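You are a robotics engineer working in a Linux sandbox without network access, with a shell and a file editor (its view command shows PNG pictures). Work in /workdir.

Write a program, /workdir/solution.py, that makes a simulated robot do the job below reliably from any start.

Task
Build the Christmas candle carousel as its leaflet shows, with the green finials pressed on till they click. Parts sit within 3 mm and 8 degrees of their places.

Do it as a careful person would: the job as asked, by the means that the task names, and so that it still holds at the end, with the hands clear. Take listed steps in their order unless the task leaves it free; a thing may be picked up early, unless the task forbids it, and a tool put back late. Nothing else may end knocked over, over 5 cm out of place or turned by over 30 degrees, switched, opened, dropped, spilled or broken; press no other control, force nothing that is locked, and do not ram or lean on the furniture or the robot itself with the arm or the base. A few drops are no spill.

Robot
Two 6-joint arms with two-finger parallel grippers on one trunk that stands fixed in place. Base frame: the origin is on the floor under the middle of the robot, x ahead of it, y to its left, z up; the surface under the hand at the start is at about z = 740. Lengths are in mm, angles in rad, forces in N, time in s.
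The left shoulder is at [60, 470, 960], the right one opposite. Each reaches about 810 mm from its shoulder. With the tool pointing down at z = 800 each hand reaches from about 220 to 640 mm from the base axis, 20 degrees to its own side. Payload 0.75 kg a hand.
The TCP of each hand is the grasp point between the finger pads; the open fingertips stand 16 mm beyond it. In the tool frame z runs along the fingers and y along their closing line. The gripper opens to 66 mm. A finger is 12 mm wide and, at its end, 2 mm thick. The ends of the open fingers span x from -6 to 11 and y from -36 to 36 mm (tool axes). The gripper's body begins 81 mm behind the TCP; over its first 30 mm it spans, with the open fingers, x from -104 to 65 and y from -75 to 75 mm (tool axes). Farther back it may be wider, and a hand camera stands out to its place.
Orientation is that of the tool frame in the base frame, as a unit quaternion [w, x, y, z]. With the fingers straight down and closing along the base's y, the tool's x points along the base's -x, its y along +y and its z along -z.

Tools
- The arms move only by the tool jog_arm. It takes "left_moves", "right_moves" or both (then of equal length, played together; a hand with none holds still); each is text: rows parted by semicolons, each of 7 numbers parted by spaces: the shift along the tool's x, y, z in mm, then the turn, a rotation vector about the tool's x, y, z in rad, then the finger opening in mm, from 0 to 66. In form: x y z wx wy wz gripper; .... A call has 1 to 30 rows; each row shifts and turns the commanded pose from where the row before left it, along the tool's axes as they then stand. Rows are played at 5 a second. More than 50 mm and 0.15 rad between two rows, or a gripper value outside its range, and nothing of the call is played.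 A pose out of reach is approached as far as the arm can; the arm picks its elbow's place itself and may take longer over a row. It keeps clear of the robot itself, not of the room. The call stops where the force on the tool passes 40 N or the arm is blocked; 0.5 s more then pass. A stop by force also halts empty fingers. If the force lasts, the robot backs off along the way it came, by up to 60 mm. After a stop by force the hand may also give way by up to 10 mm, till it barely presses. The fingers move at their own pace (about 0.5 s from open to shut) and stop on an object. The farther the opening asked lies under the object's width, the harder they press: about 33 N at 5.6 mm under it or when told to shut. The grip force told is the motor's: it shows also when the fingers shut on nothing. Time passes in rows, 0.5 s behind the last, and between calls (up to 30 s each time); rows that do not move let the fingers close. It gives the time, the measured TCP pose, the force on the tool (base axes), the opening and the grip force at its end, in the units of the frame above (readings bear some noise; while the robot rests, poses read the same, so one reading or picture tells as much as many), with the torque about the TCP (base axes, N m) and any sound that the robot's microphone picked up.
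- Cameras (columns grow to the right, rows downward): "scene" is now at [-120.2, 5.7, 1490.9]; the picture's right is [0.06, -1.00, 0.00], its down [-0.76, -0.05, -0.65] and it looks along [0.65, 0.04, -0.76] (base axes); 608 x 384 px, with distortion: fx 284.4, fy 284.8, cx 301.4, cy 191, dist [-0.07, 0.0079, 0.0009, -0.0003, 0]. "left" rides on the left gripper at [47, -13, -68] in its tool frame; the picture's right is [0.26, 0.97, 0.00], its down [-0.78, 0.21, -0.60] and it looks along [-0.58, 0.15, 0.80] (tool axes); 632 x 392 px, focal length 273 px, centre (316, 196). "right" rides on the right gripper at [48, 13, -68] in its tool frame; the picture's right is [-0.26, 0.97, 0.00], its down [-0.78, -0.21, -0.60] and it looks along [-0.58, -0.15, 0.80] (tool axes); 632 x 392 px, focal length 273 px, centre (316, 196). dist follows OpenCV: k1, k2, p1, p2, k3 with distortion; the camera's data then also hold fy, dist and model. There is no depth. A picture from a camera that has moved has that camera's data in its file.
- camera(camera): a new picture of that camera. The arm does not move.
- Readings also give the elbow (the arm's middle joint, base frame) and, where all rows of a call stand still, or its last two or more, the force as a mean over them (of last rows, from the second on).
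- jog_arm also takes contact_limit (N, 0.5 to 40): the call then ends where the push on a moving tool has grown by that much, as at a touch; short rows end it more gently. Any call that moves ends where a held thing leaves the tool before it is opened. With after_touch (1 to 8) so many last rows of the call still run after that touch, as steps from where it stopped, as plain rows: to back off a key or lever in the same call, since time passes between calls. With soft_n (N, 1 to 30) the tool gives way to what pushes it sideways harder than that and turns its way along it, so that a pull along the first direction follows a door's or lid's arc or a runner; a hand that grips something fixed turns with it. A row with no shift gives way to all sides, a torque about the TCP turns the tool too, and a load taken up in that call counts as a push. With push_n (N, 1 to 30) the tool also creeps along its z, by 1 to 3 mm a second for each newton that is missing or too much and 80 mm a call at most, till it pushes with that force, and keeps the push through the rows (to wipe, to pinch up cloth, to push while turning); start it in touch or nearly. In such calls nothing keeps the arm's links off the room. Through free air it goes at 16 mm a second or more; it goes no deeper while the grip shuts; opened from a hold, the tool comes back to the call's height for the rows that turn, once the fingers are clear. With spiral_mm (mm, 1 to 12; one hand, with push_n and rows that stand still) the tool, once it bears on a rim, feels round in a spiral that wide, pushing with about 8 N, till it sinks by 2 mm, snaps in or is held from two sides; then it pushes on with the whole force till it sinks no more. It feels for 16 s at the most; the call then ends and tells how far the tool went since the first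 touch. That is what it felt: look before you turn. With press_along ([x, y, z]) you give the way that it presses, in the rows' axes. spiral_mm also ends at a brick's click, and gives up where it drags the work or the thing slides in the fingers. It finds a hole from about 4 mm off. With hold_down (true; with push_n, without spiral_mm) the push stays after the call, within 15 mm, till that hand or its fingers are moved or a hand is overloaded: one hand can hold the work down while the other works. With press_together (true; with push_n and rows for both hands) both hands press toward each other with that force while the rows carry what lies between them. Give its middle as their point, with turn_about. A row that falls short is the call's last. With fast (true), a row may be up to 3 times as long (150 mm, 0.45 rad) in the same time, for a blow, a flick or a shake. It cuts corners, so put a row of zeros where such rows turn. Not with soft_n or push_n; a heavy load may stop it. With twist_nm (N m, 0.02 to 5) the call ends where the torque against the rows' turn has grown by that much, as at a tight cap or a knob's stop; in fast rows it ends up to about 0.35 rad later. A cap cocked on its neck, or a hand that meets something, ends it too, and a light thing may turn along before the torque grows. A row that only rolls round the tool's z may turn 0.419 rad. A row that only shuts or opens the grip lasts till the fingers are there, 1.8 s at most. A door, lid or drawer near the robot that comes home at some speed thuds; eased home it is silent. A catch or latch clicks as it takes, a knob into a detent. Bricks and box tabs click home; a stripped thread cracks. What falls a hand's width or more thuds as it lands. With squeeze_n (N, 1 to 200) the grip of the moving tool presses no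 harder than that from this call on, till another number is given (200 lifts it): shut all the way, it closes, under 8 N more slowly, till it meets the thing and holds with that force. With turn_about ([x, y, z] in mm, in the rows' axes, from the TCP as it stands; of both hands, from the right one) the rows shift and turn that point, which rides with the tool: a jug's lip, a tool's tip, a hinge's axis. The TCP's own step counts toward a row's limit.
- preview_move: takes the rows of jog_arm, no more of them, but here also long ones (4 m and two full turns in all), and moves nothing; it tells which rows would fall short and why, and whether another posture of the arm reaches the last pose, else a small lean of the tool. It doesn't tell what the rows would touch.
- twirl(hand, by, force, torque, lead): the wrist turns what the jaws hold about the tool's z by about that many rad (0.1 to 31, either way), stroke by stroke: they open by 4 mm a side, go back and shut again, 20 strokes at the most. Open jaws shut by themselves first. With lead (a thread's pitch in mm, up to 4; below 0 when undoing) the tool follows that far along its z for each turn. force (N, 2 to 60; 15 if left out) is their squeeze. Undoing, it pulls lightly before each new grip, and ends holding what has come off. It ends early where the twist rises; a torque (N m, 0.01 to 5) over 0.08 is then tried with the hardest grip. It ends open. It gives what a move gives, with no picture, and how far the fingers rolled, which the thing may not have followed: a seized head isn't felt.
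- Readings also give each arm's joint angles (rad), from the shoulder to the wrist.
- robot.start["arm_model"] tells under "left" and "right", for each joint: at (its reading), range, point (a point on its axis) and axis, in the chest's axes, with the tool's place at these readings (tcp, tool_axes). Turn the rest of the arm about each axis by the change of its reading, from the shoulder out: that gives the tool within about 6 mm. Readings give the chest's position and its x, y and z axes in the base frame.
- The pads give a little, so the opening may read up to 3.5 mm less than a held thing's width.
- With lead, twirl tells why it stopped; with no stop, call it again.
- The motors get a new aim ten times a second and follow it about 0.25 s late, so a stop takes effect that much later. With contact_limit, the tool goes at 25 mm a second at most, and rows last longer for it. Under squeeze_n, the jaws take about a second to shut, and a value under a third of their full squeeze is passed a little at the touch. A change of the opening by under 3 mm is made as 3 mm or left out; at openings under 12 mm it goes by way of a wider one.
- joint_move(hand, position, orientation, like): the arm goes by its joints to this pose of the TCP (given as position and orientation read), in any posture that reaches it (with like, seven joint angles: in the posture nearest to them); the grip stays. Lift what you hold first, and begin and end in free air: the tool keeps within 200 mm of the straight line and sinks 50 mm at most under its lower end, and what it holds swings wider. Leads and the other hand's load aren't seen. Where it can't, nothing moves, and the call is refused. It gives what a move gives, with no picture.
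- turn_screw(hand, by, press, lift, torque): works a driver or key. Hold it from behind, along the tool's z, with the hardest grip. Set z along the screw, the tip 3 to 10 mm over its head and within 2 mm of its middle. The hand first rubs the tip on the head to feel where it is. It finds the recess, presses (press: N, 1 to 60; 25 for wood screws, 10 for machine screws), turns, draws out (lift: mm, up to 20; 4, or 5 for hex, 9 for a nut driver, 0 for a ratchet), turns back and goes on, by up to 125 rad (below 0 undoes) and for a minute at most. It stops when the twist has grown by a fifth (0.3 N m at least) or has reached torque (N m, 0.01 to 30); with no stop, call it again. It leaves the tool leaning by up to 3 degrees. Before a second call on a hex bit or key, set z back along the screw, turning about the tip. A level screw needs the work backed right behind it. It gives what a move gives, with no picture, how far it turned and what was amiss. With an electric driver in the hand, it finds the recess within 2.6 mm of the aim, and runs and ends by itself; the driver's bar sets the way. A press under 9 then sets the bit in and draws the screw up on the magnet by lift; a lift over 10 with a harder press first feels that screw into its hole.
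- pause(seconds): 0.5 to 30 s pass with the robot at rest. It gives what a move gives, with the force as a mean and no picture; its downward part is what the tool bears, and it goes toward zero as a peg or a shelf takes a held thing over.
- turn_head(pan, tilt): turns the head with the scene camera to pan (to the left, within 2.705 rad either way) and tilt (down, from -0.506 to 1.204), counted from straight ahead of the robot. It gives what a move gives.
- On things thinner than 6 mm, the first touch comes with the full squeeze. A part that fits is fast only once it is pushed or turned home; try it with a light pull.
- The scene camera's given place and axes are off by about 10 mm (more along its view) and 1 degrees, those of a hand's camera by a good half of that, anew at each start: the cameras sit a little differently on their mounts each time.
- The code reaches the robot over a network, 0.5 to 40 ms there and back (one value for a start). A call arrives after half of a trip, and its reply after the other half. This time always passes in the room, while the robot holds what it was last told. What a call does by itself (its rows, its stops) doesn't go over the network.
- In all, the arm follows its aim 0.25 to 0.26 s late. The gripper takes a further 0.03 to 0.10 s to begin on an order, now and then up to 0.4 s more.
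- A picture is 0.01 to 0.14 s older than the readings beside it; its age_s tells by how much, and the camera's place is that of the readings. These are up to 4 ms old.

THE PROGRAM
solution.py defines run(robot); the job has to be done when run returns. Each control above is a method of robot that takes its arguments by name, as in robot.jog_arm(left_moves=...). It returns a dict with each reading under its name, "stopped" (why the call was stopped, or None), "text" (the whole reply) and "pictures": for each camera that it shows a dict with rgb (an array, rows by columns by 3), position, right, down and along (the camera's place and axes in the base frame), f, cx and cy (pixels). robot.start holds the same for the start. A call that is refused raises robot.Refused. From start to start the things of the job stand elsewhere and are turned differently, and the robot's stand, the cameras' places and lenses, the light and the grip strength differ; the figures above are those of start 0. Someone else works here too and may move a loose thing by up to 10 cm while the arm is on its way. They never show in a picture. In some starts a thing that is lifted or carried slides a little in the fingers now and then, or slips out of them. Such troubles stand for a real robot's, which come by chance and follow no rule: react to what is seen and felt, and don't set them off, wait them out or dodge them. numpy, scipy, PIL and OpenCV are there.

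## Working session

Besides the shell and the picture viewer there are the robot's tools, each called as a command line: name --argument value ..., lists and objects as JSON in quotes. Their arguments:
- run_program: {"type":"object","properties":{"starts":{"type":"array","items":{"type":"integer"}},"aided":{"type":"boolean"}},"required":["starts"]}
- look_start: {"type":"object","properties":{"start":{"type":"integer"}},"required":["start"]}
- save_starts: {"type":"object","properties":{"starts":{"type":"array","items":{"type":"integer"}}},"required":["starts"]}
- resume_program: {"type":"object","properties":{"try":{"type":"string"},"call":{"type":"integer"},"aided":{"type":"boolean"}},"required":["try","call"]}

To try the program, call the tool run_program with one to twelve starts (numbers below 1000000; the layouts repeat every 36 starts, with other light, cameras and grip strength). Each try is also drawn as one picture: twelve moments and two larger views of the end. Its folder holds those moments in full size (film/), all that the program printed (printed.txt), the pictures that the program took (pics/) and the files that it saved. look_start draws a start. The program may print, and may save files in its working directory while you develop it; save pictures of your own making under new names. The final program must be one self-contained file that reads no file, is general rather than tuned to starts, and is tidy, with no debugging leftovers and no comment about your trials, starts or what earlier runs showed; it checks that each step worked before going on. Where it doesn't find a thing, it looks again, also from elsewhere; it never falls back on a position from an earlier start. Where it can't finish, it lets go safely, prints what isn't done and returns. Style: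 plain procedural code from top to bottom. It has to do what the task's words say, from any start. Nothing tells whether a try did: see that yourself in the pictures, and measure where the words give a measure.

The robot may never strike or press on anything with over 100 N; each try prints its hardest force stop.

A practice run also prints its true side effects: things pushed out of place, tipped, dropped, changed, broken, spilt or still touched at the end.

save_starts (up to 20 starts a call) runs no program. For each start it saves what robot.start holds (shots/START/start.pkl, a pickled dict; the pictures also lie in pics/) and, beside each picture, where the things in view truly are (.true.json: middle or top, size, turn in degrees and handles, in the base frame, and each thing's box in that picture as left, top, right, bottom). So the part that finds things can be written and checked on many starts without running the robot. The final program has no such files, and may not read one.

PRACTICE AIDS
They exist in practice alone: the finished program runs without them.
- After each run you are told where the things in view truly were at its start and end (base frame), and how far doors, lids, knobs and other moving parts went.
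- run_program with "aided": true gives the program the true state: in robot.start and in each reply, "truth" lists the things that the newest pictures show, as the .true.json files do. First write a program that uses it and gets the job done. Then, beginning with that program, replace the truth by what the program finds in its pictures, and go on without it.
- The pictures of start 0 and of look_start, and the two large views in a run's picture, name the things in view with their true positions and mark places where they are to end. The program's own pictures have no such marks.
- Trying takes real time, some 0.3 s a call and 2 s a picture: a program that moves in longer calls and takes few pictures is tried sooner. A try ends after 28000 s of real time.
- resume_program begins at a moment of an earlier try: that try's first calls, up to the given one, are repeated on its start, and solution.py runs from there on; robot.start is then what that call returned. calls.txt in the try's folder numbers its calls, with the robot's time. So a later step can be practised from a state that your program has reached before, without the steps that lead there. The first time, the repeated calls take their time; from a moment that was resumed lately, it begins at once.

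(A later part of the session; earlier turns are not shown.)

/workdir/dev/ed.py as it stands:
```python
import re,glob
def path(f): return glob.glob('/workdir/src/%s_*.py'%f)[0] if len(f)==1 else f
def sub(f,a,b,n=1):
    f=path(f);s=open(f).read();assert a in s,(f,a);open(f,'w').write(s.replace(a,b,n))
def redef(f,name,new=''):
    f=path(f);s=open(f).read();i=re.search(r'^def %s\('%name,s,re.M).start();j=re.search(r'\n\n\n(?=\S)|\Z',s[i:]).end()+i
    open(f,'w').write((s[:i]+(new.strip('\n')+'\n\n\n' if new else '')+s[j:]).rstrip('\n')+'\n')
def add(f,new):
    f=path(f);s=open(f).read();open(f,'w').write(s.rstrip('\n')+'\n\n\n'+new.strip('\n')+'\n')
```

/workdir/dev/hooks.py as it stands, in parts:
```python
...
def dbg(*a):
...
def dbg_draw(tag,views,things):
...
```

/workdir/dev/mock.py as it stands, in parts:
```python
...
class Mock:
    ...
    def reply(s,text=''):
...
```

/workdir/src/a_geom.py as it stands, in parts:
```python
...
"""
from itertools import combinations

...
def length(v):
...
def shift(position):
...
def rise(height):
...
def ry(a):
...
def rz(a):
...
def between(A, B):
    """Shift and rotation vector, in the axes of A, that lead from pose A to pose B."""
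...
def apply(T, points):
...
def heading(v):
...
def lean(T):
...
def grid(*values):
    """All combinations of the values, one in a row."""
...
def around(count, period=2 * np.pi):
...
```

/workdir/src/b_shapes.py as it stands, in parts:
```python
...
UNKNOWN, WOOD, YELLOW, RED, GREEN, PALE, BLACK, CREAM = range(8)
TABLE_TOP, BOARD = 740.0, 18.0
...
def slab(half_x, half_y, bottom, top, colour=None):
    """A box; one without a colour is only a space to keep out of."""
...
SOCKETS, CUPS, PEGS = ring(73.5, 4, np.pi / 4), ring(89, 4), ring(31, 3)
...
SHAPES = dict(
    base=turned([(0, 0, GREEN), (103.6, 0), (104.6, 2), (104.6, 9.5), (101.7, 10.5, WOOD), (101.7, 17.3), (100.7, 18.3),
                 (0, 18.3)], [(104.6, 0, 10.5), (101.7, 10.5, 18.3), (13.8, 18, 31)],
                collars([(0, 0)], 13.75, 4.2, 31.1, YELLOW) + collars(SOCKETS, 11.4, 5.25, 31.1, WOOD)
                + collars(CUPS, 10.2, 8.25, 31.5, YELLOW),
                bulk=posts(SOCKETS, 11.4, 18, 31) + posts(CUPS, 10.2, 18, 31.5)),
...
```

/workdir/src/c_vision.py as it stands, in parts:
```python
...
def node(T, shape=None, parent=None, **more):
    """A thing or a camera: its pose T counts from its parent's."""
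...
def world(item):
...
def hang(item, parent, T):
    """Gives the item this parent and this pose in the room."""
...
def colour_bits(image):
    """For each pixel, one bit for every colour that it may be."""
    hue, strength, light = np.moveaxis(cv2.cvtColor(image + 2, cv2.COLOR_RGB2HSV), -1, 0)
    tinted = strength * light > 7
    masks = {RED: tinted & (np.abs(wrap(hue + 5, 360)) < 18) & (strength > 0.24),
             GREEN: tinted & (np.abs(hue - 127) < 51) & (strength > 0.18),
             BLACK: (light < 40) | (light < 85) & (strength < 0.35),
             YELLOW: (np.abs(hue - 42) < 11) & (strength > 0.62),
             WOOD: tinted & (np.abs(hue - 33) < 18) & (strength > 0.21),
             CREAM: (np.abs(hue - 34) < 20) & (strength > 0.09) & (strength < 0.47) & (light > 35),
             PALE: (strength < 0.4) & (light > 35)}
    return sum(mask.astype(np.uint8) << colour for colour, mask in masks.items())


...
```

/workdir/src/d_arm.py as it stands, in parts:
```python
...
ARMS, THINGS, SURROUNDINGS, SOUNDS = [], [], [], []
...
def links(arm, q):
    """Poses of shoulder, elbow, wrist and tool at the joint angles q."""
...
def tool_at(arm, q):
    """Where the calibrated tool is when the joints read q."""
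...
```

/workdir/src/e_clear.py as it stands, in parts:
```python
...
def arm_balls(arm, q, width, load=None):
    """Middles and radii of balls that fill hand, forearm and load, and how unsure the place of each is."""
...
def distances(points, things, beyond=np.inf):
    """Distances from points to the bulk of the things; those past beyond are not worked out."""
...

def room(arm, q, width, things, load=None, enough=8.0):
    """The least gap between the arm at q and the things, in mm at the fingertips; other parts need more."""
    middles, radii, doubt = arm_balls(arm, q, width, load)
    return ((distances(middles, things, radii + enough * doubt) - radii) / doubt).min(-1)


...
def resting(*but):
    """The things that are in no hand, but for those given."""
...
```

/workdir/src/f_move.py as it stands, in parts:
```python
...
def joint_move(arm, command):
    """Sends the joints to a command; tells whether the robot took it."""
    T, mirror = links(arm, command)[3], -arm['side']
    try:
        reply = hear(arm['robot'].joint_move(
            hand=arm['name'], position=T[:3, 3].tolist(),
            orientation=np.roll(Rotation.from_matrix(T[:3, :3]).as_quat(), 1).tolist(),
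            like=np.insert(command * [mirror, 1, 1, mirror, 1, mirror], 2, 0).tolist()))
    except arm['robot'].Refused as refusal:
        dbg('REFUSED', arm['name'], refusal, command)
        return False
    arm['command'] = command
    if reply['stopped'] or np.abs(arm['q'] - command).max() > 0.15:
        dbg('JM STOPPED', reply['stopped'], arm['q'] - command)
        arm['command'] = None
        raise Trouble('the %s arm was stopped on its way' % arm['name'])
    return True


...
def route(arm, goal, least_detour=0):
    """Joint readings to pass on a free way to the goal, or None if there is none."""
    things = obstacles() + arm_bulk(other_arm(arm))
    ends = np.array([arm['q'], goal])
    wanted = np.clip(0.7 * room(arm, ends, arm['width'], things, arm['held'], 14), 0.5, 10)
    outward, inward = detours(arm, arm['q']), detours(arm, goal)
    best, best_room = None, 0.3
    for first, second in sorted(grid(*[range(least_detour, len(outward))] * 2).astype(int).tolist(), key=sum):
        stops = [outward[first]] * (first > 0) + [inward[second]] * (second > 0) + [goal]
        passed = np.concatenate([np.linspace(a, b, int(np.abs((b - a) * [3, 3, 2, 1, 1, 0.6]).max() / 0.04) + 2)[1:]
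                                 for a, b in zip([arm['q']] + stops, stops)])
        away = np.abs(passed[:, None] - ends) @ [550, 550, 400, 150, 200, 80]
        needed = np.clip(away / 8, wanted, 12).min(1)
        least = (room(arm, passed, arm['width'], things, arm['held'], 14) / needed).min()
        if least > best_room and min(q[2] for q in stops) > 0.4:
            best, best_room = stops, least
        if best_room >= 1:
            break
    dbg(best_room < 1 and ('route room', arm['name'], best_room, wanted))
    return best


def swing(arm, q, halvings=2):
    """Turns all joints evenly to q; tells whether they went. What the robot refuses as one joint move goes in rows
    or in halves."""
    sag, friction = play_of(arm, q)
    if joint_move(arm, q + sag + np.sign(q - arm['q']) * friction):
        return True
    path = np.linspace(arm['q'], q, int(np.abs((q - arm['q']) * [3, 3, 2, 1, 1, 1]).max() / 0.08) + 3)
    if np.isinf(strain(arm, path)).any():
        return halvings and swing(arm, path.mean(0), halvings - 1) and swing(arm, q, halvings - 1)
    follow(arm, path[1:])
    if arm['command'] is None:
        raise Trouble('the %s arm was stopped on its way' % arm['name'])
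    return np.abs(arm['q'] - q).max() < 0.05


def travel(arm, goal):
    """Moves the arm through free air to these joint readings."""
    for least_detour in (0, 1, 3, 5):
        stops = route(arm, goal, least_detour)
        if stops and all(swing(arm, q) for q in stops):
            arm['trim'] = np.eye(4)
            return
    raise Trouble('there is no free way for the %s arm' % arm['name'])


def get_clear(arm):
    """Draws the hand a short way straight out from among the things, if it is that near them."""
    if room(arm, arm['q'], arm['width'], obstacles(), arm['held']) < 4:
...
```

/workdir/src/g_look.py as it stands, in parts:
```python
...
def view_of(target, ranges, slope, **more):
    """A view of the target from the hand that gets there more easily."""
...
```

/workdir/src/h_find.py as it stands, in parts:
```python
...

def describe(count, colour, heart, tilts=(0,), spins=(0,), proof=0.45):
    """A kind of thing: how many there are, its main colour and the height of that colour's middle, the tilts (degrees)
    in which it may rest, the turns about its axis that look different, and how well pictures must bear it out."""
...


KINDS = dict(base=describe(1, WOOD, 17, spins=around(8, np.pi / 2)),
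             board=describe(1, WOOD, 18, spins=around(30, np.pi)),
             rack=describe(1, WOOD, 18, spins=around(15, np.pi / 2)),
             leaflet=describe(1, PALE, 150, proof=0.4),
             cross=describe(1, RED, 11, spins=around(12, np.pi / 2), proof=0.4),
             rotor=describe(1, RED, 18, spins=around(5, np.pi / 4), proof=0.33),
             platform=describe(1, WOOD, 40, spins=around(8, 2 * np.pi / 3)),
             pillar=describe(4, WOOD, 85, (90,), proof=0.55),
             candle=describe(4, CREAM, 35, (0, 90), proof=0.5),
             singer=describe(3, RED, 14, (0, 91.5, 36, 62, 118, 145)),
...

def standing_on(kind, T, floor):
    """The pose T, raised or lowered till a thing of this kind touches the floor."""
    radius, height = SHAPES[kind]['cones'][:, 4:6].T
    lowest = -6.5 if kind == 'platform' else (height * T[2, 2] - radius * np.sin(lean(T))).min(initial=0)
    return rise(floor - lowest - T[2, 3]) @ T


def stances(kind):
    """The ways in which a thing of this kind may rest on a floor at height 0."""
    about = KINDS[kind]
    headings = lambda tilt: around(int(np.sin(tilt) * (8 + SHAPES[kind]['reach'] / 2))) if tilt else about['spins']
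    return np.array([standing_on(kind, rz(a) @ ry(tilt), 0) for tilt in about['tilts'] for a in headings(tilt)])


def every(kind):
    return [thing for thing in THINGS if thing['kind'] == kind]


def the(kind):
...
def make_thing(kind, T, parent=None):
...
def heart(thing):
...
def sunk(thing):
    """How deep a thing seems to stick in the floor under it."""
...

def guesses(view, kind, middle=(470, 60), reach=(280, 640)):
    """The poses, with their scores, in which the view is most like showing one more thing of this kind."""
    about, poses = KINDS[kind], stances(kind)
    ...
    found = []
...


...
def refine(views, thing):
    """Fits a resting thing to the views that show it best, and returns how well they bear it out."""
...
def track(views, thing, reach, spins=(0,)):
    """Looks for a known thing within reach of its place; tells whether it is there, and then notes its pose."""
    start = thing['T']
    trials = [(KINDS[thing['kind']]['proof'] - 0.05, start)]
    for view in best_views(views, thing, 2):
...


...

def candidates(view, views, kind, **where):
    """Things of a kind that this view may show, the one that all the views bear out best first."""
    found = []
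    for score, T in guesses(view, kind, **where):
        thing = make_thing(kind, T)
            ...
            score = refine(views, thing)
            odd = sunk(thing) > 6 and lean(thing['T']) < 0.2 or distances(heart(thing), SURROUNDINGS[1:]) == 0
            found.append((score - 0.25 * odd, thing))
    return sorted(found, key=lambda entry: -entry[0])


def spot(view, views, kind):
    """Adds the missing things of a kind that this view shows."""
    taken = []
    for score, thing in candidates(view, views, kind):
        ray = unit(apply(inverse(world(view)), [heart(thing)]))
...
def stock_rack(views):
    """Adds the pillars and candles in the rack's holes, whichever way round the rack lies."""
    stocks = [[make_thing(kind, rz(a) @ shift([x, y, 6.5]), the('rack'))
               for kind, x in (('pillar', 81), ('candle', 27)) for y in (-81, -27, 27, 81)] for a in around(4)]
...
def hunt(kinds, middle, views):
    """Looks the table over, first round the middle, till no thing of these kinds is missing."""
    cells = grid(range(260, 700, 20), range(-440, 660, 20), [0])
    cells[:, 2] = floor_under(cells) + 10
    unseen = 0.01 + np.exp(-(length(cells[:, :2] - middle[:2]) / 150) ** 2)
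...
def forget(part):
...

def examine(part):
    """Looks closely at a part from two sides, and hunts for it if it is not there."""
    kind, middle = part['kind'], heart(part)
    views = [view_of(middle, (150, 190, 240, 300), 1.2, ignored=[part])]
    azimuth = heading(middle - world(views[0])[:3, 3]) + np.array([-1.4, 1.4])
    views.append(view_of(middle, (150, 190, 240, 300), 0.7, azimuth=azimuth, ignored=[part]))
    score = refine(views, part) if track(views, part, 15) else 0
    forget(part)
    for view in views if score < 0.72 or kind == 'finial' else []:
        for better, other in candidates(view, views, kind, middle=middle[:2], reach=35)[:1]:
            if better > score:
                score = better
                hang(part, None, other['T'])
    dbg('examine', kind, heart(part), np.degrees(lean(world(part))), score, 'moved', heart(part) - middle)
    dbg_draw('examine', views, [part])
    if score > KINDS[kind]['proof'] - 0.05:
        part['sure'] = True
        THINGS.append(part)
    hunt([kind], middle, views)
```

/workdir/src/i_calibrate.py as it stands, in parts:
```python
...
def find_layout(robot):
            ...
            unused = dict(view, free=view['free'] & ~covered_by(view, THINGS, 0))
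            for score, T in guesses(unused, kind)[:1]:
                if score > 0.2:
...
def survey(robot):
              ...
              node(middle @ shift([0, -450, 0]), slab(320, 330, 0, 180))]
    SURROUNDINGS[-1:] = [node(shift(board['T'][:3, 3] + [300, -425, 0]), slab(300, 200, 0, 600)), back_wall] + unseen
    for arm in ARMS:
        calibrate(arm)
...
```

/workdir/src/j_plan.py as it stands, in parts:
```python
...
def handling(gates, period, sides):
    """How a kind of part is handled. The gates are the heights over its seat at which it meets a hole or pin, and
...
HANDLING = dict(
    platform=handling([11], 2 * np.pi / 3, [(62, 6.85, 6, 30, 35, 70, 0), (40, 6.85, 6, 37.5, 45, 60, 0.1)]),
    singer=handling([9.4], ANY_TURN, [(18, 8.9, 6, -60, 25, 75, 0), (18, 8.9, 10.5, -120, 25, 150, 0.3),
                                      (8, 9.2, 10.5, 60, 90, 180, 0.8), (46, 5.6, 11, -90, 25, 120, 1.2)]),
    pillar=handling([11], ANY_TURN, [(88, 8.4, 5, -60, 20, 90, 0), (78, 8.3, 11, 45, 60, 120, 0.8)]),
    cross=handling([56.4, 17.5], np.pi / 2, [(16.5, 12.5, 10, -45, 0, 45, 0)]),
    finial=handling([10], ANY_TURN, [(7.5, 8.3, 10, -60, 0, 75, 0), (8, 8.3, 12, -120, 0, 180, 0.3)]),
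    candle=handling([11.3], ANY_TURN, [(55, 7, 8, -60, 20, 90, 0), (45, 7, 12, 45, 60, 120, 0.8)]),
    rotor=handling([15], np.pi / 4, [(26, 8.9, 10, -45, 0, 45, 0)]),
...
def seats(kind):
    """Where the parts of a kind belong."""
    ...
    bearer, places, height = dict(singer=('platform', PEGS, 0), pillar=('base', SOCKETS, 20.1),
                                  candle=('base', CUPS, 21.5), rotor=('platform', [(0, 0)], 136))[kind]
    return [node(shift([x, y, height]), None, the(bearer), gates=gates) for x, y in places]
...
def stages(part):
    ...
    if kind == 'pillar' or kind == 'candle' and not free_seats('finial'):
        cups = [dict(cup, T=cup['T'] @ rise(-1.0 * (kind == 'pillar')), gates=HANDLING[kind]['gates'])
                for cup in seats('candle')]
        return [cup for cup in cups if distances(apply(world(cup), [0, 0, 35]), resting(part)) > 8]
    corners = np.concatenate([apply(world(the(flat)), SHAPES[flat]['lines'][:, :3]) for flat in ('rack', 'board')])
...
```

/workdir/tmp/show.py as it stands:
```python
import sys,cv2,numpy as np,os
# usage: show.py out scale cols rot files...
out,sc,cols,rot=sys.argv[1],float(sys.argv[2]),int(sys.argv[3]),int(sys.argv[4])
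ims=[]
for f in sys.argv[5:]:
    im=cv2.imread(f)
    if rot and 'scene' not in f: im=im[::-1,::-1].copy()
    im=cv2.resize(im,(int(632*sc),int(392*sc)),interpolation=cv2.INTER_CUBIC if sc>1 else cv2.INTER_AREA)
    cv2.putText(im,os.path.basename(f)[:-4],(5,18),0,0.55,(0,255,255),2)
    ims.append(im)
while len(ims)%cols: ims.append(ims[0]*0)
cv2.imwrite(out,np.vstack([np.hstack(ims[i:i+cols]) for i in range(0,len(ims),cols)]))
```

```bash
cd /workdir/dev && export OMP_NUM_THREADS=1 && cat ../runs/025*/log.txt | grep "measure" | awk '{for(i=1;i<=NF;i++) if($i=="base") print $4, $(i+1)}' | sort -k2 -n | awk '{n[$1]++; if(n[$1]<=4) printf "%s %s; ", $1,$2}'; echo; cat ../runs/025*/log.txt | grep "stock pillar" | head -8;  python3 - <<'E'
from ed import *
sub('c',"GREEN: tinted & (np.abs(hue - 127) < 51) & (strength > 0.18),","GREEN: (strength * light > 3) & (np.abs(hue - 127) < 51) & (strength > 0.18),")
sub('j',"candle=handling([11.3],","candle=handling([10.6],")
sub('j',"candle=('base', CUPS, 21.5)","candle=('base', CUPS, 21.0)")
sub('j',"""        cups = [dict(cup, T=cup['T'] @ rise(-1.0 * (kind == 'pillar')), gates=HANDLING[kind]['gates'])
                for cup in seats('candle')]
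        return [cup for cup in cups if distances(apply(world(cup), [0, 0, 35]), resting(part)) > 8]""","""        return [cup for cup in seats('candle') if distances(apply(world(cup), [0, 0, 35]), resting(part)) > 8]""")
# moving
sub('f',"""    if reply['stopped'] or np.abs(arm['q'] - command).max() > 0.15:""","""    if reply['stopped'] or length(between(T, links(arm, arm['q'])[3]) * [1, 1, 1, 400, 400, 400]) > 90:""")
sub('f',"def swing(arm, q, halvings=2):","def swing(arm, q, halvings=5):")
sub('f',"""            arm['trim'] = np.eye(4)
            return
""","""            arm['trim'] = np.eye(4)
            if length((tool_at(arm, arm['q']) - tool_at(arm, goal))[:3, 3]) > 9:
                dbg('ARRIVAL', arm['q'] - goal)
                swing(arm, goal)
                dbg('ARRIVAL then', arm['q'] - goal)
            return
""")
sub('e',"""def room(arm, q, width, things, load=None, enough=8.0):
    \"\"\"The least gap between the arm at q and the things, in mm at the fingertips; other parts need more.\"\"\"
    middles, radii, doubt = arm_balls(arm, q, width, load)
""","""def room(arm, q, width, things, load=None, enough=8.0, sway=0.0):
    \"\"\"The least gap between the arm at q and the things, in mm at the fingertips; other parts need more, and so does
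    an arm that sways.\"\"\"
    middles, radii, doubt = arm_balls(arm, q, width, load)
    doubt = doubt + sway
""")
sub('f',"""        away = np.abs(passed[:, None] - ends) @ [550, 550, 400, 150, 200, 80]
        needed = np.clip(away / 8, wanted, 12).min(1)
        least = (room(arm, passed, arm['width'], things, arm['held'], 14) / needed).min()
""","""        away = np.abs(passed[:, None] - [*ends, *stops]) @ [550, 550, 400, 150, 200, 80]
        needed = np.clip(away[:, :2] / 8, wanted, 12).min(1)
        sway = np.clip(away.min(1, keepdims=True) / 80 - 0.5, 0, 1.5)
        least = (room(arm, passed, arm['width'], things, arm['held'], 14, sway) / needed).min()
""")
# finding
redef('h','describe','''
def describe(count, colour, heart, tilts=(0,), spins=(0,), depth=0, proof=0.45):
    """A kind of thing: how many there are, its main colour and the height of that colour's middle, the tilts (degrees)
    in which it may rest, the turns about its axis that look different, how deep it may stand in a hole, and how well
    pictures must bear it out."""
    return dict(count=count, colour=colour, heart=heart, tilts=np.radians(tilts), spins=np.array(spins), depth=depth,
                proof=proof)
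''')
sub('h',"""             platform=describe(1, WOOD, 40, spins=around(8, 2 * np.pi / 3)),
             pillar=describe(4, WOOD, 85, (90,), proof=0.55),
             candle=describe(4, CREAM, 35, (0, 90), proof=0.5),""","""             platform=describe(1, WOOD, 40, (0, 15), around(8, 2 * np.pi / 3), depth=11.5),
             pillar=describe(4, WOOD, 85, (0, 9, 90), depth=11, proof=0.7),
             candle=describe(4, CREAM, 35, (0, 90), depth=10.5, proof=0.58),""")
redef('h','standing_on','''
def standing_on(kind, T, floor):
    """The pose T, raised or lowered till a thing of this kind touches the floor."""
    radius, height = SHAPES[kind]['cones'][:, 4:6].T
    return rise(floor - (height * T[2, 2] - radius * np.sin(lean(T))).min(initial=0) - T[2, 3]) @ T
''')
redef('h','stances','''
def stances(kind):
    """The ways in which a thing of this kind may rest on a floor at height 0."""
    about, found = KINDS[kind], []
    for tilt in about['tilts']:
        headings = around(int(np.sin(tilt) * (8 + SHAPES[kind]['reach'] / 2))) if tilt else about['spins']
        floors = {0, -about['depth'] * (tilt < 0.2)}
        found += [standing_on(kind, rz(a) @ ry(tilt), floor) for a in headings for floor in floors]
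    return np.array(found)
''')
sub('h',"def guesses(view, kind, middle=(470, 60), reach=(280, 640)):","def guesses(view, kind, middle, reach):")
sub('i',"guesses(unused, kind)[:1]","guesses(unused, kind, (470, 60), (280, 640))[:1]")
sub('h',"trials = [(KINDS[thing['kind']]['proof'] - 0.05, start)]","trials = [(min(KINDS[thing['kind']]['proof'] - 0.05, 0.42), start)]")
sub('h',"def candidates(view, views, kind, **where):","def candidates(view, views, kind, middle, reach):")
sub('h',"for score, T in guesses(view, kind, **where):","for score, T in guesses(view, kind, middle, reach):")
sub('h',"""            odd = sunk(thing) > 6 and lean(thing['T']) < 0.2 or distances(heart(thing), SURROUNDINGS[1:]) == 0
""","""            odd = (sunk(thing) > KINDS[kind]['depth'] + 6 and lean(thing['T']) < 0.2
                   or distances(heart(thing), SURROUNDINGS[1:]) == 0)
""")
sub('h','''def spot(view, views, kind):
    """Adds the missing things of a kind that this view shows."""
    taken = []
    for score, thing in candidates(view, views, kind):''','''def table_area():
    """The middle and the half lengths of the table's part on which things may lie."""
    return heart(the('base'))[:2] + [0, 40], np.array([235, 550])


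def spot(view, views, kind):
    """Adds the missing things of a kind that this view shows."""
    taken = []
    for score, thing in candidates(view, views, kind, *table_area()):''')
sub('h',"""    cells = grid(range(260, 700, 20), range(-440, 660, 20), [0])
""","""    cells = grid(*(np.arange(place - half + 20, place + half - 10, 20) for place, half in zip(*table_area())), [0])
""")
redef('h','examine','''
def examine(part):
    """Looks closely at a part from two sides, and hunts for it if it is not there."""
    kind, middle, views, azimuth = part['kind'], heart(part), [], None
    for slope in (1.2, 0.7):
        with suppress(Trouble):
            views.append(view_of(middle, (150, 190, 240, 300), slope, azimuth=azimuth, ignored=[part]))
            azimuth = heading(middle - world(views[0])[:3, 3]) + np.array([-1.4, 1.4])
    score = refine(views, part) if track(views, part, 15) else 0
    forget(part)
    for view in views if score < 0.75 or kind == 'finial' else []:
        for better, other in candidates(view, views, kind, middle[:2], 35)[:1]:
            if better > max(score, KINDS[kind]['proof'] - 0.05):
                score = better
                hang(part, None, other['T'])
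    dbg('examine', kind, heart(part), np.degrees(lean(world(part))), score, 'moved', heart(part) - middle)
    dbg_draw('examine', views, [part])
    if score > 0:
        part['sure'] = True
        THINGS.append(part)
    hunt([kind], middle, views)
''')
sub('a',"from itertools import combinations","from contextlib import suppress\nfrom itertools import combinations")
sub('i',"""    SURROUNDINGS[-1:] = [node(shift(board['T'][:3, 3] + [300, -425, 0]), slab(300, 200, 0, 600)), back_wall] + unseen
""","""    beside_table = [node(shift(board['T'][:3, 3] + [300, -425, 0]), slab(300, 200, 0, 600)),
                    node(middle @ shift([0, 860, 0]), slab(500, 200, 0, 280))]
    SURROUNDINGS[-1:] = beside_table + [back_wall] + unseen
""")
sub('h',"make_thing(kind, rz(a) @ shift([x, y, 6.5]), the('rack'))","make_thing(kind, rz(a) @ shift([x, y, BOARD - KINDS[kind]['depth']]), the('rack'))")
E
grep -n "rack\b\|'rack'" ../src/*.py | cut -c1-140
```

```text
finial 0.00; finial 0.00; finial 0.00; singer 0.00; singer 0.00; singer 0.00; finial 0.14; singer 0.48; rotor 0.75; rotor 0.76; candle 0.77; rotor 0.77; cross 0.78; rotor 0.78; candle 0.79; cross 0.79; cross 0.80; pillar 0.80; candle 0.81; cross 0.81; pillar 0.81; candle 0.82; pillar 0.82; pillar 0.82; platform 0.85; platform 0.85; platform 0.87; platform 0.87; 
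[c126 v36] stock pillar [ 81.03 -81.24   6.27] 0.87
[c126 v36] stock pillar [ 81.27 -27.22   6.07] 0.90
[c126 v36] stock pillar [81.03 27.02  6.18] 0.91
[c126 v36] stock pillar [80.96 81.21  6.13] 0.79
[c122 v36] stock pillar [ 81.52 -80.95   6.  ] 0.80
[c122 v36] stock pillar [ 81.41 -27.03   6.22] 0.78
[c122 v36] stock pillar [81.19 26.58  6.11] 0.85
[c122 v36] stock pillar [81.34 81.37  6.02] 0.82
../src/b_shapes.py:61:    rack=slab(107, 107, 0, BOARD, WOOD),
../src/h_find.py:13:             rack=describe(1, WOOD, 18, spins=around(15, np.pi / 2)),
../src/h_find.py:109:    return every('base') + every('rack') + every('board')
../src/h_find.py:191:def track(views, thing, reach, spins=(0,)):
../src/h_find.py:200:    dbg('track', thing['kind'], [round(t[0], 2) for t in trials[1:]], heart(thing), 'by', thing['T'][:3, 3] - start[:3,
../src/h_find.py:239:def stock_rack(views):
../src/h_find.py:240:    """Adds the pillars and candles in the rack's holes, whichever way round the rack lies."""
../src/h_find.py:241:    stocks = [[make_thing(kind, rz(a) @ shift([x, y, BOARD - KINDS[kind]['depth']]), the('rack'))
../src/h_find.py:300:    score = refine(views, part) if track(views, part, 15) else 0
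../src/i_calibrate.py:15:        for kind in ('board', 'base', 'rack'):
../src/i_calibrate.py:107:    base, rack, board = the('base'), the('rack'), the('board')
../src/i_calibrate.py:118:    for item in (head, rack, board):
../src/i_calibrate.py:123:    left = [look_at(ARMS[0], heart(rack) + [x, y, 0], (240, 280, 320), slope, azimuth)
../src/i_calibrate.py:127:    if not (track(left, rack, 45, (-0.04, 0, 0.04)) and track(right, board, 45, (-0.04, 0, 0.04))):
../src/i_calibrate.py:132:    if track([head], the('leaflet'), 140, np.arange(-0.16, 0.17, 0.04)):
../src/i_calibrate.py:134:    stock_rack(left)
../src/i_calibrate.py:135:    fit(left, [rack] + every('pillar') + every('candle'), [loosely(rack, 3, 0.5, 0.002, 0.03)], backdrop(), (4, 3,
../src/i_calibrate.py:141:    hunt(('singer', 'finial'), heart(rack), left)
../src/j_plan.py:53:    """The empty seats, the farthest from the rack's side first."""
../src/j_plan.py:140:    corners = np.concatenate([apply(world(the(flat)), SHAPES[flat]['lines'][:, :3]) for flat in ('rack', 'board')])
../src/z_main.py:10:    if not track(views, base, reach, spins):
```

```bash
cd /workdir/dev && export OMP_NUM_THREADS=1 && ../lg 25_105 | grep -n "finial" | tail -32 | cut -c1-170; ../lg 25_106 | grep "measure candle" | sed -n 12,32p | cut -c1-170
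```

```text
329:[c803 v237] RESULT finial True 0.79 [2.04 0.4 -1.03 -0. -0.04 -0.]
331:[c803 v237] plan finial total [2.57] direct [2.57] pick [1.33] seat [0.15 0.69]
332:[c803 v237] hold finial left at [437. 252. 766.] lean 97 grasp 2 alpha 45 bent -1 open 32.60 cost 1.87
333:[c803 v237] hold finial left at [427. 87. 880.] lean 0 grasp 2 alpha 45 bent 1 open 32.60 cost 0.70
334:[c811 v238] approach finial 0.74 [-0.75 0.55 1.16 0.01 0.01 0.]
335:[c815 v239] approach finial 0.68 [-1.39 0.63 2.87 0.01 0.01 -0.]
339:[c828 v241] measure finial 3 0.78 base 0.87 shift [-1.45 1.95 8.17 -0. -0.1 -0.] off [-1.69 4.89 36.45 -0.02 -0.11 0.] F [-6.2 11.6 1.]
340:[c831 v243] measure finial 0 0.80 base 0.89 shift [0.48 -0.6 0.36 -0.02 -0.03 0.] off [0.26 0.65 20.07 -0.03 -0.06 -0.] F [-7.5 10.1 5.8]
341:[c834 v245] measure finial 0 0.85 base 0.86 shift [0.02 -0.14 -0.12 -0.02 0. 0.] off [0.07 0.87 13.34 -0.04 -0.03 0.] F [-1. -1.6 13.]
343:[c837 v247] measure finial 0 0.80 base 0.86 shift [0.16 -0.25 0.36 -0.01 -0.02 -0.] off [-0.13 -0.44 13.22 -0.02 -0.04 0.] F [-3.8 3.7 10.8]
344:[c840 v249] measure finial 0 0.74 base 0.85 shift [0.14 -0.14 -0.07 -0. -0.01 -0.] off [-0.54 -1.62 12.86 -0.02 -0.04 -0.] F [-5.1 5.1 10.7]
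345:[c843 v251] measure finial 0 0.70 base 0.85 shift [0.35 -0.08 -0.43 -0. -0.02 -0.] off [0.04 -2.36 12.09 -0.02 -0.05 -0.] F [0.1 -3.5 9.7]
346:[c846 v253] measure finial 0 0.77 base 0.84 shift [-0.29 0.04 -0.11 -0.01 0.02 0.] off [0.05 -0.7 13.53 0. 0.02 0.] F [-10.2 13.9 -0.4]
347:[c849 v255] measure finial 0 0.64 base 0.79 shift [0.4 -0.36 -0.38 -0.01 -0.04 -0.] off [0.28 -2.28 10.86 -0.02 -0.07 0.] F [3.5 -7.4 13.4]
348:[c853 v257] measure finial 0 0.69 base 0.84 shift [-0.02 -0.13 -0.32 -0.01 0. 0.] off [0.56 -0.52 14.02 -0. 0.01 0.] F [-9.3 13.4 -1.6]
349:[c856 v259] measure finial 0 0.64 base 0.78 shift [0.16 -0.08 -0.18 -0.01 -0.01 -0.] off [0.51 -1.36 10.64 -0.02 -0.03 -0.] F [1.5 -1.7 10.3]
350:[c860 v261] measure finial 0 0.74 base 0.86 shift [-0.28 -0.09 0.07 -0.01 0.02 0.] off [2.14 -1.48 17.66 0.01 0.03 -0.] F [-10.7 14.8 -1.1]
351:[c863 v263] measure finial 0 0.71 base 0.88 shift [-0.36 0.02 0.19 -0. 0.02 0.] off [3.74 -1.49 19.65 0.01 0.03 0.] F [10.4 -17.1 -1.7]
352:[c866 v265] measure finial 0 0.70 base 0.91 shift [0.63 -0.06 -0.14 -0. -0.04 -0.] off [3.9 -1.63 19.73 -0.01 -0.03 -0.] F [9.7 -16.2 -0.5]
353:[c869 v267] measure finial 0 0.67 base 0.86 shift [-0.03 0.01 0.34 -0. 0.01 0.] off [4.42 -1.36 19.92 0. 0. -0.] F [-4.8 8.9 2.4]
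354:[c872 v269] measure finial 0 0.76 base 0.88 shift [-0.92 -0.19 0.56 -0.01 0.05 0.] off [1.84 -1.89 20.67 -0.01 0.05 -0.] F [10.7 -16.2 0.4]
355:[c875 v271] measure finial 0 0.88 base 0.89 shift [0.88 -0.07 -0.27 -0. -0.05 -0.] off [-0.15 -0.02 16.21 -0.01 -0.06 -0.] F [2.1 -1.4 4.5]
357:[c878 v273] measure finial 0 0.28 base 0.90 shift [0.01 -0.18 0.18 -0.01 -0. -0.] off [0.65 -0.22 12.58 -0.03 -0.03 -0.] F [1.2 -3.2 11.3]
358:[c881 v275] measure finial 0 0.64 base 0.87 shift [-0.02 0.15 -0.16 -0.01 0.01 0.] off [1.55 0.62 12.38 -0.02 -0.02 0.] F [-5.2 7.4 10.3]
359:[c882 v275] TROUBLE the finial does not go in
361:[c884 v275] TROUBLE there is no place for the finial
363:[c885 v275] TROUBLE there is no place for the finial
365:[c886 v275] TROUBLE there is no place for the finial
367:[c887 v275] TROUBLE there is no place for the finial
369:[c888 v275] TROUBLE there is no place for the finial
371:[c889 v275] TROUBLE there is no place for the finial
373:<run_path>.Trouble: there is no place for the finial
[c922 v277] measure candle 0 0.79 base 0.89 shift [-1.15 -0.12 0.15 -0. 0.02 -0.] off [0.92 -0.68 12.64 0. 0.01 -0.] F [-0.6 -1.5 11.6]
[c925 v279] measure candle 1 0.76 base 0.89 shift [-3.37 -1.06 0.19 -0.02 0.08 -0.] off [1.97 -1. 12.93 -0.01 0.06 -0.] F [12.6 7. 11.8]
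[c928 v281] measure candle 0 0.75 base 0.90 shift [-0.27 -0.42 0.06 -0.01 -0. -0.] off [2.68 -2.04 12.86 -0.01 -0.01 0.] F [7.7 4.1 10.2]
[c931 v283] measure candle 0 0.78 base 0.90 shift [0.1 -0.17 0.03 -0. -0.01 0.] off [0.14 -1.31 14.88 -0. -0.01 0.] F [14.5 7.5 -8.4]
[c934 v285] measure candle 0 0.77 base 0.88 shift [-0.5 -0.07 -0.02 -0. 0. -0.] off [-0.2 0.02 12.29 0.01 -0. -0.] F [-20.2 -14.9 11.7]
[c938 v287] measure candle 0 0.79 base 0.91 shift [-0.47 -0.15 0.07 -0. 0.02 -0.] off [1.1 -2.44 18.74 -0.01 0.02 -0.] F [22.7 12.6 -5.3]
[c941 v289] measure candle 0 0.75 base 0.91 shift [0.79 0.07 -0.62 0. -0.03 0.] off [2.57 -1.62 16.5 0. -0.03 -0.] F [22.6 12.6 -4.8]
[c944 v291] measure candle 0 0.77 base 0.91 shift [-0.18 -0.06 0.18 0. 0. -0.] off [0.84 -0.72 17.1 0. -0. 0.] F [-2.2 -1. -7.3]
[c947 v293] measure candle 1 0.76 base 0.89 shift [-2.04 -0.48 0.24 -0.01 0.04 -0.] off [-0.02 -0.02 12.54 -0.01 0.04 -0.] F [-1.2 -3.7 11.3]
[c950 v295] measure candle 1 0.84 base 0.88 shift [-3.26 -0.97 0.55 -0.02 0.07 -0.] off [-0.88 -0.44 12.87 -0.01 0.07 -0.] F [0.6 -1.3 10.]
[c953 v297] measure candle 1 0.76 base 0.90 shift [-3.01 -1.06 0.15 -0.02 0.06 -0.] off [-0.86 -0.64 12.59 -0.01 0.05 -0.] F [4. 0.2 10.6]
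[c965 v299] measure candle 1 0.68 base 0.91 shift [-1.26 -2.3 0.89 -0.04 0. -0.] off [0.06 -5.28 27.54 -0.05 -0. 0.] F [-7.5 -19. 4.2]
[c968 v301] measure candle 1 0.70 base 0.89 shift [1.74 0.33 0.16 0.01 -0.03 0.] off [1.52 0.89 17.7 0.01 -0.03 0.] F [2.4 5.3 4.3]
[c971 v303] measure candle 0 0.74 base 0.93 shift [-0.29 -0.2 -0.01 -0. 0.01 0.] off [0.56 0.38 11.23 -0. 0. 0.] F [-5.7 -6.9 9.8]
[c975 v305] measure candle 0 0.69 base 0.90 shift [0.21 -0.01 -0.19 -0. -0. -0.] off [0.73 0.85 19.59 -0. -0. 0.] F [9.2 18.3 -7.9]
[c978 v307] measure candle 0 0.82 base 0.89 shift [-0.07 0.04 0.23 0. -0. 0.] off [0.2 -0.2 3.64 0. -0. -0.] F [-2. -3.1 4.7]
[c983 v309] measure candle 0 0.73 base 0.89 shift [-0.28 -0.62 0.39 0. -0. 0.] off [-0.28 -0.62 0.39 0. -0. 0.] F [4. 8.7 -6.7]
[c1014 v315] measure candle 0 0.82 base 0.89 shift [-0.34 0.49 -0.21 -0. 0.01 -0.] off [-1.85 1.84 24.42 0. 0.02 -0.] F [-12.8 -8.2 4.5]
[c1017 v317] measure candle 0 0.78 base 0.89 shift [-0.03 -0. 0.09 0. 0. 0.] off [0.7 -0.25 18.68 -0.01 0. 0.] F [4.5 2.6 5.3]
[c1020 v319] measure candle 0 0.79 base 0.90 shift [-1.14 -0.3 -0.03 -0.01 0.02 -0.] off [0.01 -0.41 11.02 -0. 0.01 -0.] F [-3.4 -3.5 10.]
[c1024 v321] measure candle 0 0.80 base 0.90 shift [-0.05 -0.06 0.06 0. -0. 0.] off [0.4 0.48 19.83 0. 0. -0.] F [17.1 10.5 -7.4]
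```

```bash
cd /workdir/dev && export OMP_NUM_THREADS=1 && cat > t_jam.py <<'E'
import re,glob,sys,numpy as np
np.set_printoptions(precision=2,suppress=True,linewidth=200)
kind=sys.argv[2]
for f in sorted(glob.glob('/workdir/runs/%03d_*/log.txt'%int(sys.argv[1]))):
    cur=[];hold=''
    for l in open(f):
        if 'hold '+kind in l: m=re.search(r'(left|right) at (\[.*?\]).*alpha (\d+)',l);hold=m.group(1)[0]+' a'+m.group(3)
        if 'measure '+kind in l:
            o=np.array(re.search(r'off \[(.*?)\]',l).group(1).split(),float)
            if 5.5<o[2]<float(sys.argv[3]): cur.append('%.1f(%.1f,%.0f)'%(o[2],np.hypot(*o[:2]),np.degrees(np.hypot(*o[3:5]))))
        if ('RESULT' in l or 'TROUBLE' in l) and cur: print(f[-11:-8],hold,' '.join(cur),'FAIL' if 'TROUBLE' in l else '');cur=[]
E
python3 t_jam.py 25 candle 14; python3 t_jam.py 25 pillar 13
```

```text
100 l a23 10.1(1.1,1) 
100 r a23 13.2(0.6,2) 13.1(1.1,3) 13.0(2.0,1) 13.1(2.5,1) 13.0(2.0,0) 13.2(2.7,1) 
100 l a38 10.5(0.7,1) 11.7(1.3,1) 10.7(0.8,0) 11.9(1.9,1) 10.4(0.2,1) 10.2(0.0,1) 11.2(1.2,1) 
100 l a15 6.9(0.2,1) 
100 l a15 11.5(0.6,2) 11.8(0.9,2) 7.1(0.3,1) 
101 l a30 6.5(0.2,2) 
101 l a23 9.4(0.4,0) 9.1(1.6,1) 9.5(0.6,0) 10.0(3.1,1) 
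101 l a23 11.0(0.3,1) 12.0(1.4,1) 12.3(1.2,1) 12.1(1.4,2) 12.3(1.6,1) 10.7(1.0,1) 11.3(3.9,1) 11.3(4.3,1) 11.3(0.2,3) FAIL
101 l a40 7.0(0.5,0) 
102 l a30 10.0(0.8,1) 10.8(0.4,1) 10.9(0.2,1) 11.2(0.3,1) 11.3(0.9,1) 10.3(0.7,0) 7.2(0.3,2) 
102 r a22 6.5(1.0,4) 
102 l a30 5.5(0.5,2) 
104 l a23 10.9(1.0,1) 11.5(1.1,1) 7.2(0.3,2) 
104 r a23 11.2(0.6,1) 11.7(0.2,0) 
104 l a45 12.4(0.9,1) 12.6(1.4,1) 12.8(1.8,1) 12.8(2.2,1) 12.8(2.5,1) 12.4(1.3,1) 12.5(2.1,1) 12.6(2.4,1) 12.4(2.9,1) 13.9(1.6,1) 12.6(1.4,0) 12.6(2.2,1) 12.7(2.8,1) 12.7(2.2,1) FAIL
104 l a50 12.9(0.9,1) 12.8(2.3,1) 13.1(2.3,0) 13.1(2.5,1) 12.8(1.7,1) 12.9(1.7,1) 13.2(2.6,1) 12.9(0.9,1) 13.0(1.6,1) 12.9(1.9,1) 13.0(1.8,1) 12.9(2.1,1) 13.0(2.6,1) FAIL
104 l a50 12.0(1.5,1) 7.0(0.3,1) 
104 l a53 7.1(0.5,0) 
106 l a30 7.7(0.1,0) 
106 r a30 12.6(1.5,1) 12.7(2.4,1) 12.7(3.2,1) 12.6(1.2,1) 12.6(1.1,1) 12.9(2.2,3) 12.9(3.4,1) 12.3(0.2,1) 12.5(0.0,2) 12.9(1.0,4) 12.6(1.1,3) FAIL
106 r a50 11.2(0.7,0) 
106 r a45 11.0(0.4,1) 12.9(2.6,1) 11.3(0.7,0) 11.9(1.1,1) 11.8(1.7,1) 6.3(0.4,1) 
106 l a30 12.4(2.7,1) 11.1(1.0,1) 11.6(1.7,1) 11.8(1.8,1) 
106 l a22 10.8(0.2,0) 12.5(1.4,2) 12.5(1.3,2) 12.8(1.2,3) 12.7(1.0,2) 12.3(3.0,0) 12.3(4.0,2) 11.0(1.7,2) 12.4(1.9,1) 12.4(1.7,0) 12.4(3.5,1) FAIL
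106 l a43 12.1(2.2,1) 10.9(1.1,2) 12.0(2.0,2) 
109 r a30 10.8(1.8,2) 12.2(0.2,1) 12.4(2.1,1) 12.5(2.6,1) 11.8(0.2,1) 12.1(2.5,1) 
109 l a15 5.8(0.5,2) 
109 l a15 10.1(0.4,2) 11.2(0.5,2) 10.3(1.7,2) 9.4(0.5,1) 9.7(0.3,2) 10.2(1.5,1) 5.9(0.5,1) 
100 l a38 9.2(0.5,1) 
100 l a23 9.7(0.8,1) 5.9(0.5,1) 
100 l a23 10.3(1.4,1) 
100 l a23 7.1(0.2,1) 
101 l a37 5.7(0.2,0) 
102 l a22 5.7(0.6,0) 
103 l a52 9.8(0.7,1) 
103 l a22 9.9(0.6,1) 5.7(0.4,1) 
103 l a22 9.1(1.2,1) 10.0(2.1,1) 9.4(1.4,1) 10.1(1.9,1) 9.3(1.1,1) 
104 l a22 5.7(0.4,1) 
105 r a45 9.1(0.6,1) 
105 l a22 9.4(1.1,0) 9.6(1.3,0) 9.2(1.1,1) 5.9(0.3,1) 
106 l a22 5.5(1.7,0) 
106 l a22 5.9(0.6,1) 
106 l a22 9.1(1.1,1) 10.1(1.7,1) 9.4(1.3,1) 9.9(1.7,1) 9.9(1.7,1) 10.2(1.8,1) 9.7(1.3,1) 
107 l a23 10.9(2.8,3) 
108 l a22 9.1(0.5,1) 6.1(0.3,1) 
108 l a22 5.8(0.3,1) 
109 l a15 9.3(0.4,1) 
109 l a23 9.0(0.6,1) 9.2(0.7,1) 9.7(1.2,1) 
110 r a45 9.1(0.3,1) 
110 l a23 6.2(0.6,1) 
110 l a23 10.8(2.9,4) 
111 l a23 9.2(1.0,1) 9.8(1.6,1) 9.1(0.9,1) 8.8(0.6,1) 9.3(0.9,1) 6.2(0.1,0) 
```

```bash
cd /workdir/dev && export OMP_NUM_THREADS=1 && ../lg 25_104 | grep "candle" | awk '/alpha 45/{n++} n>=2' | head -16 | cut -c1-170;  ../lg 25_103 | grep "pillar" | grep -B7 -A8 " 10.1[0-9]* " | head -18| cut -c1-170
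```

```text
[c794 v228] hold candle left at [534. 47. 762.] lean 0 grasp 14 alpha 45 bent 1 open 30.00 cost 0.83
[c799 v229] approach candle 0.16 [-0.17 0.18 1.14 0. -0.01 -0.]
[c800 v229] TROUBLE the candle is not where it was
[c809 v231] inspect candle 0.49
[c817 v233] track candle [(0.37), (0.36)] [490.99 163.69 782.82] by [0. 0. 0.]
[c817 v233] examine candle [531.22 131.92 759.81] 89.59 0.48 moved [40.23 -31.76 -23.02]
[c817 v233] plan candle total [1.32 1.32 inf] direct [1.32 1.32 inf] pick [0.1 0.1 inf] seat [0.85 inf]
[c817 v233] hold candle left at [490. 272. 748.] lean 0 grasp 14 alpha 45 bent 1 open 30.00 cost 0.47
[c817 v233] hold candle left at [534. 47. 761.] lean 0 grasp 14 alpha 45 bent 1 open 30.00 cost 0.85
[c821 v234] approach candle 0.69 [0.38 -0.09 0.15 -0. 0. 0.]
[c824 v235] approach candle 0.67 [0.1 -0.39 0.22 0. 0. -0.]
[c837 v237] measure candle 1 0.75 base 0.89 shift [0.41 -3.14 0.14 -0.09 0.02 0.] off [-1.67 -3.73 26.77 -0.09 0.02 -0.] F [-23.4 12.3 1.9]
[c840 v239] measure candle 0 0.71 base 0.87 shift [0. 0.41 -0.2 0.01 0. -0.] off [-0.64 0.38 16.52 0.01 -0. 0.] F [4.9 -2.6 4.3]
[c843 v241] measure candle 0 0.73 base 0.88 shift [0.13 -0.05 -0.07 0. -0. -0.] off [0.54 0.78 12.42 0.01 -0.01 0.] F [-20.6 12.8 11.1]
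[c846 v243] measure candle 0 0.75 base 0.88 shift [0.04 -0.02 -0.01 0. -0. -0.] off [-0.1 1.4 12.57 0.02 -0.01 0.] F [-8.4 7.6 10.4]
[c849 v245] measure candle 0 0.77 base 0.87 shift [-0.01 -0.16 0.09 -0. 0. -0.] off [-0.57 1.74 12.8 0.01 -0.01 -0.] F [2.5 1.7 10.8]
```

```bash
cd /workdir/dev && export OMP_NUM_THREADS=1 && ../lg 25_104 c849 | head -14 | cut -c1-170; python3 show.py 25_104 430 3 240 241 241r 246 247 247r
```

```text
[c849 v245] measure candle 0 0.77 base 0.87 shift [-0.01 -0.16 0.09 -0. 0. -0.] off [-0.57 1.74 12.8 0.01 -0.01 -0.] F [2.5 1.7 10.8]
[c852 v247] measure candle 0 0.74 base 0.87 shift [-0.03 0.01 -0.06 -0. 0. 0.] off [-0.82 2.09 12.82 0.01 0. 0.] F [-2. 3.4 9.7]
[c855 v249] measure candle 0 0.78 base 0.88 shift [-0.03 -0.04 -0.01 -0. 0. -0.] off [-1.03 2.32 12.79 0.01 -0. 0.] F [-21.3 11.6 10.5]
[c858 v251] measure candle 0 0.71 base 0.87 shift [-0.04 -0.05 -0.03 -0. 0. -0.] off [-1.26 1.29 15.77 0. -0. -0.] F [23.2 -11.3 -7.2]
[c861 v253] measure candle 0 0.77 base 0.87 shift [0. 0.16 -0.08 0. 0. -0.] off [-0.9 0.98 12.42 0.01 -0. 0.] F [-9.5 7. 10.]
[c864 v255] measure candle 0 0.76 base 0.87 shift [-0.01 -0.08 -0.02 -0. 0. 0.] off [-1.54 1.41 12.54 0.01 -0. 0.] F [-22.5 13.5 11.]
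[c867 v257] measure candle 0 0.77 base 0.88 shift [-0.03 -0. 0.02 -0. -0. 0.] off [-1.72 1.73 12.62 0.01 -0. -0.] F [-1.8 2.5 9.1]
[c870 v259] measure candle 0 0.76 base 0.89 shift [-0.02 0.23 -0.22 0. 0. 0.] off [-1.86 2.21 12.4 0.02 -0. -0.] F [-10.9 7.7 10.3]
[c873 v261] measure candle 0 0.75 base 0.87 shift [0.04 0.21 -0.2 0. -0. -0.] off [-1.15 1.15 13.95 0.01 -0. 0.] F [13.1 -6.6 -7.2]
[c876 v263] measure candle 0 0.73 base 0.88 shift [-0.09 -0.67 0.51 -0.01 0. -0.] off [-0.78 1.13 12.57 -0. -0. 0.] F [-6.1 5.8 9.]
[c879 v265] measure candle 0 0.75 base 0.87 shift [0.05 0.02 -0.01 0. -0. 0.] off [-1.33 1.73 12.64 0.02 -0.01 0.] F [-3.5 2.6 9.7]
[c882 v267] measure candle 0 0.75 base 0.88 shift [-0.07 -0.03 -0.01 -0. 0. 0.] off [-1.76 2.14 12.66 0.01 -0. -0.] F [-7.1 6.6 10.4]
[c885 v269] measure candle 0 0.72 base 0.89 shift [0.03 -0.2 0.04 -0.01 -0. 0.] off [-2.22 0.48 14.94 -0. -0. -0.] F [15.5 -9. -7.6]
[c888 v271] measure candle 0 0.75 base 0.88 shift [-0.02 0.02 0.02 0. -0. -0.] off [-1.47 1.64 12.66 0.02 -0. -0.] F [-5.9 5.5 10.1]
```

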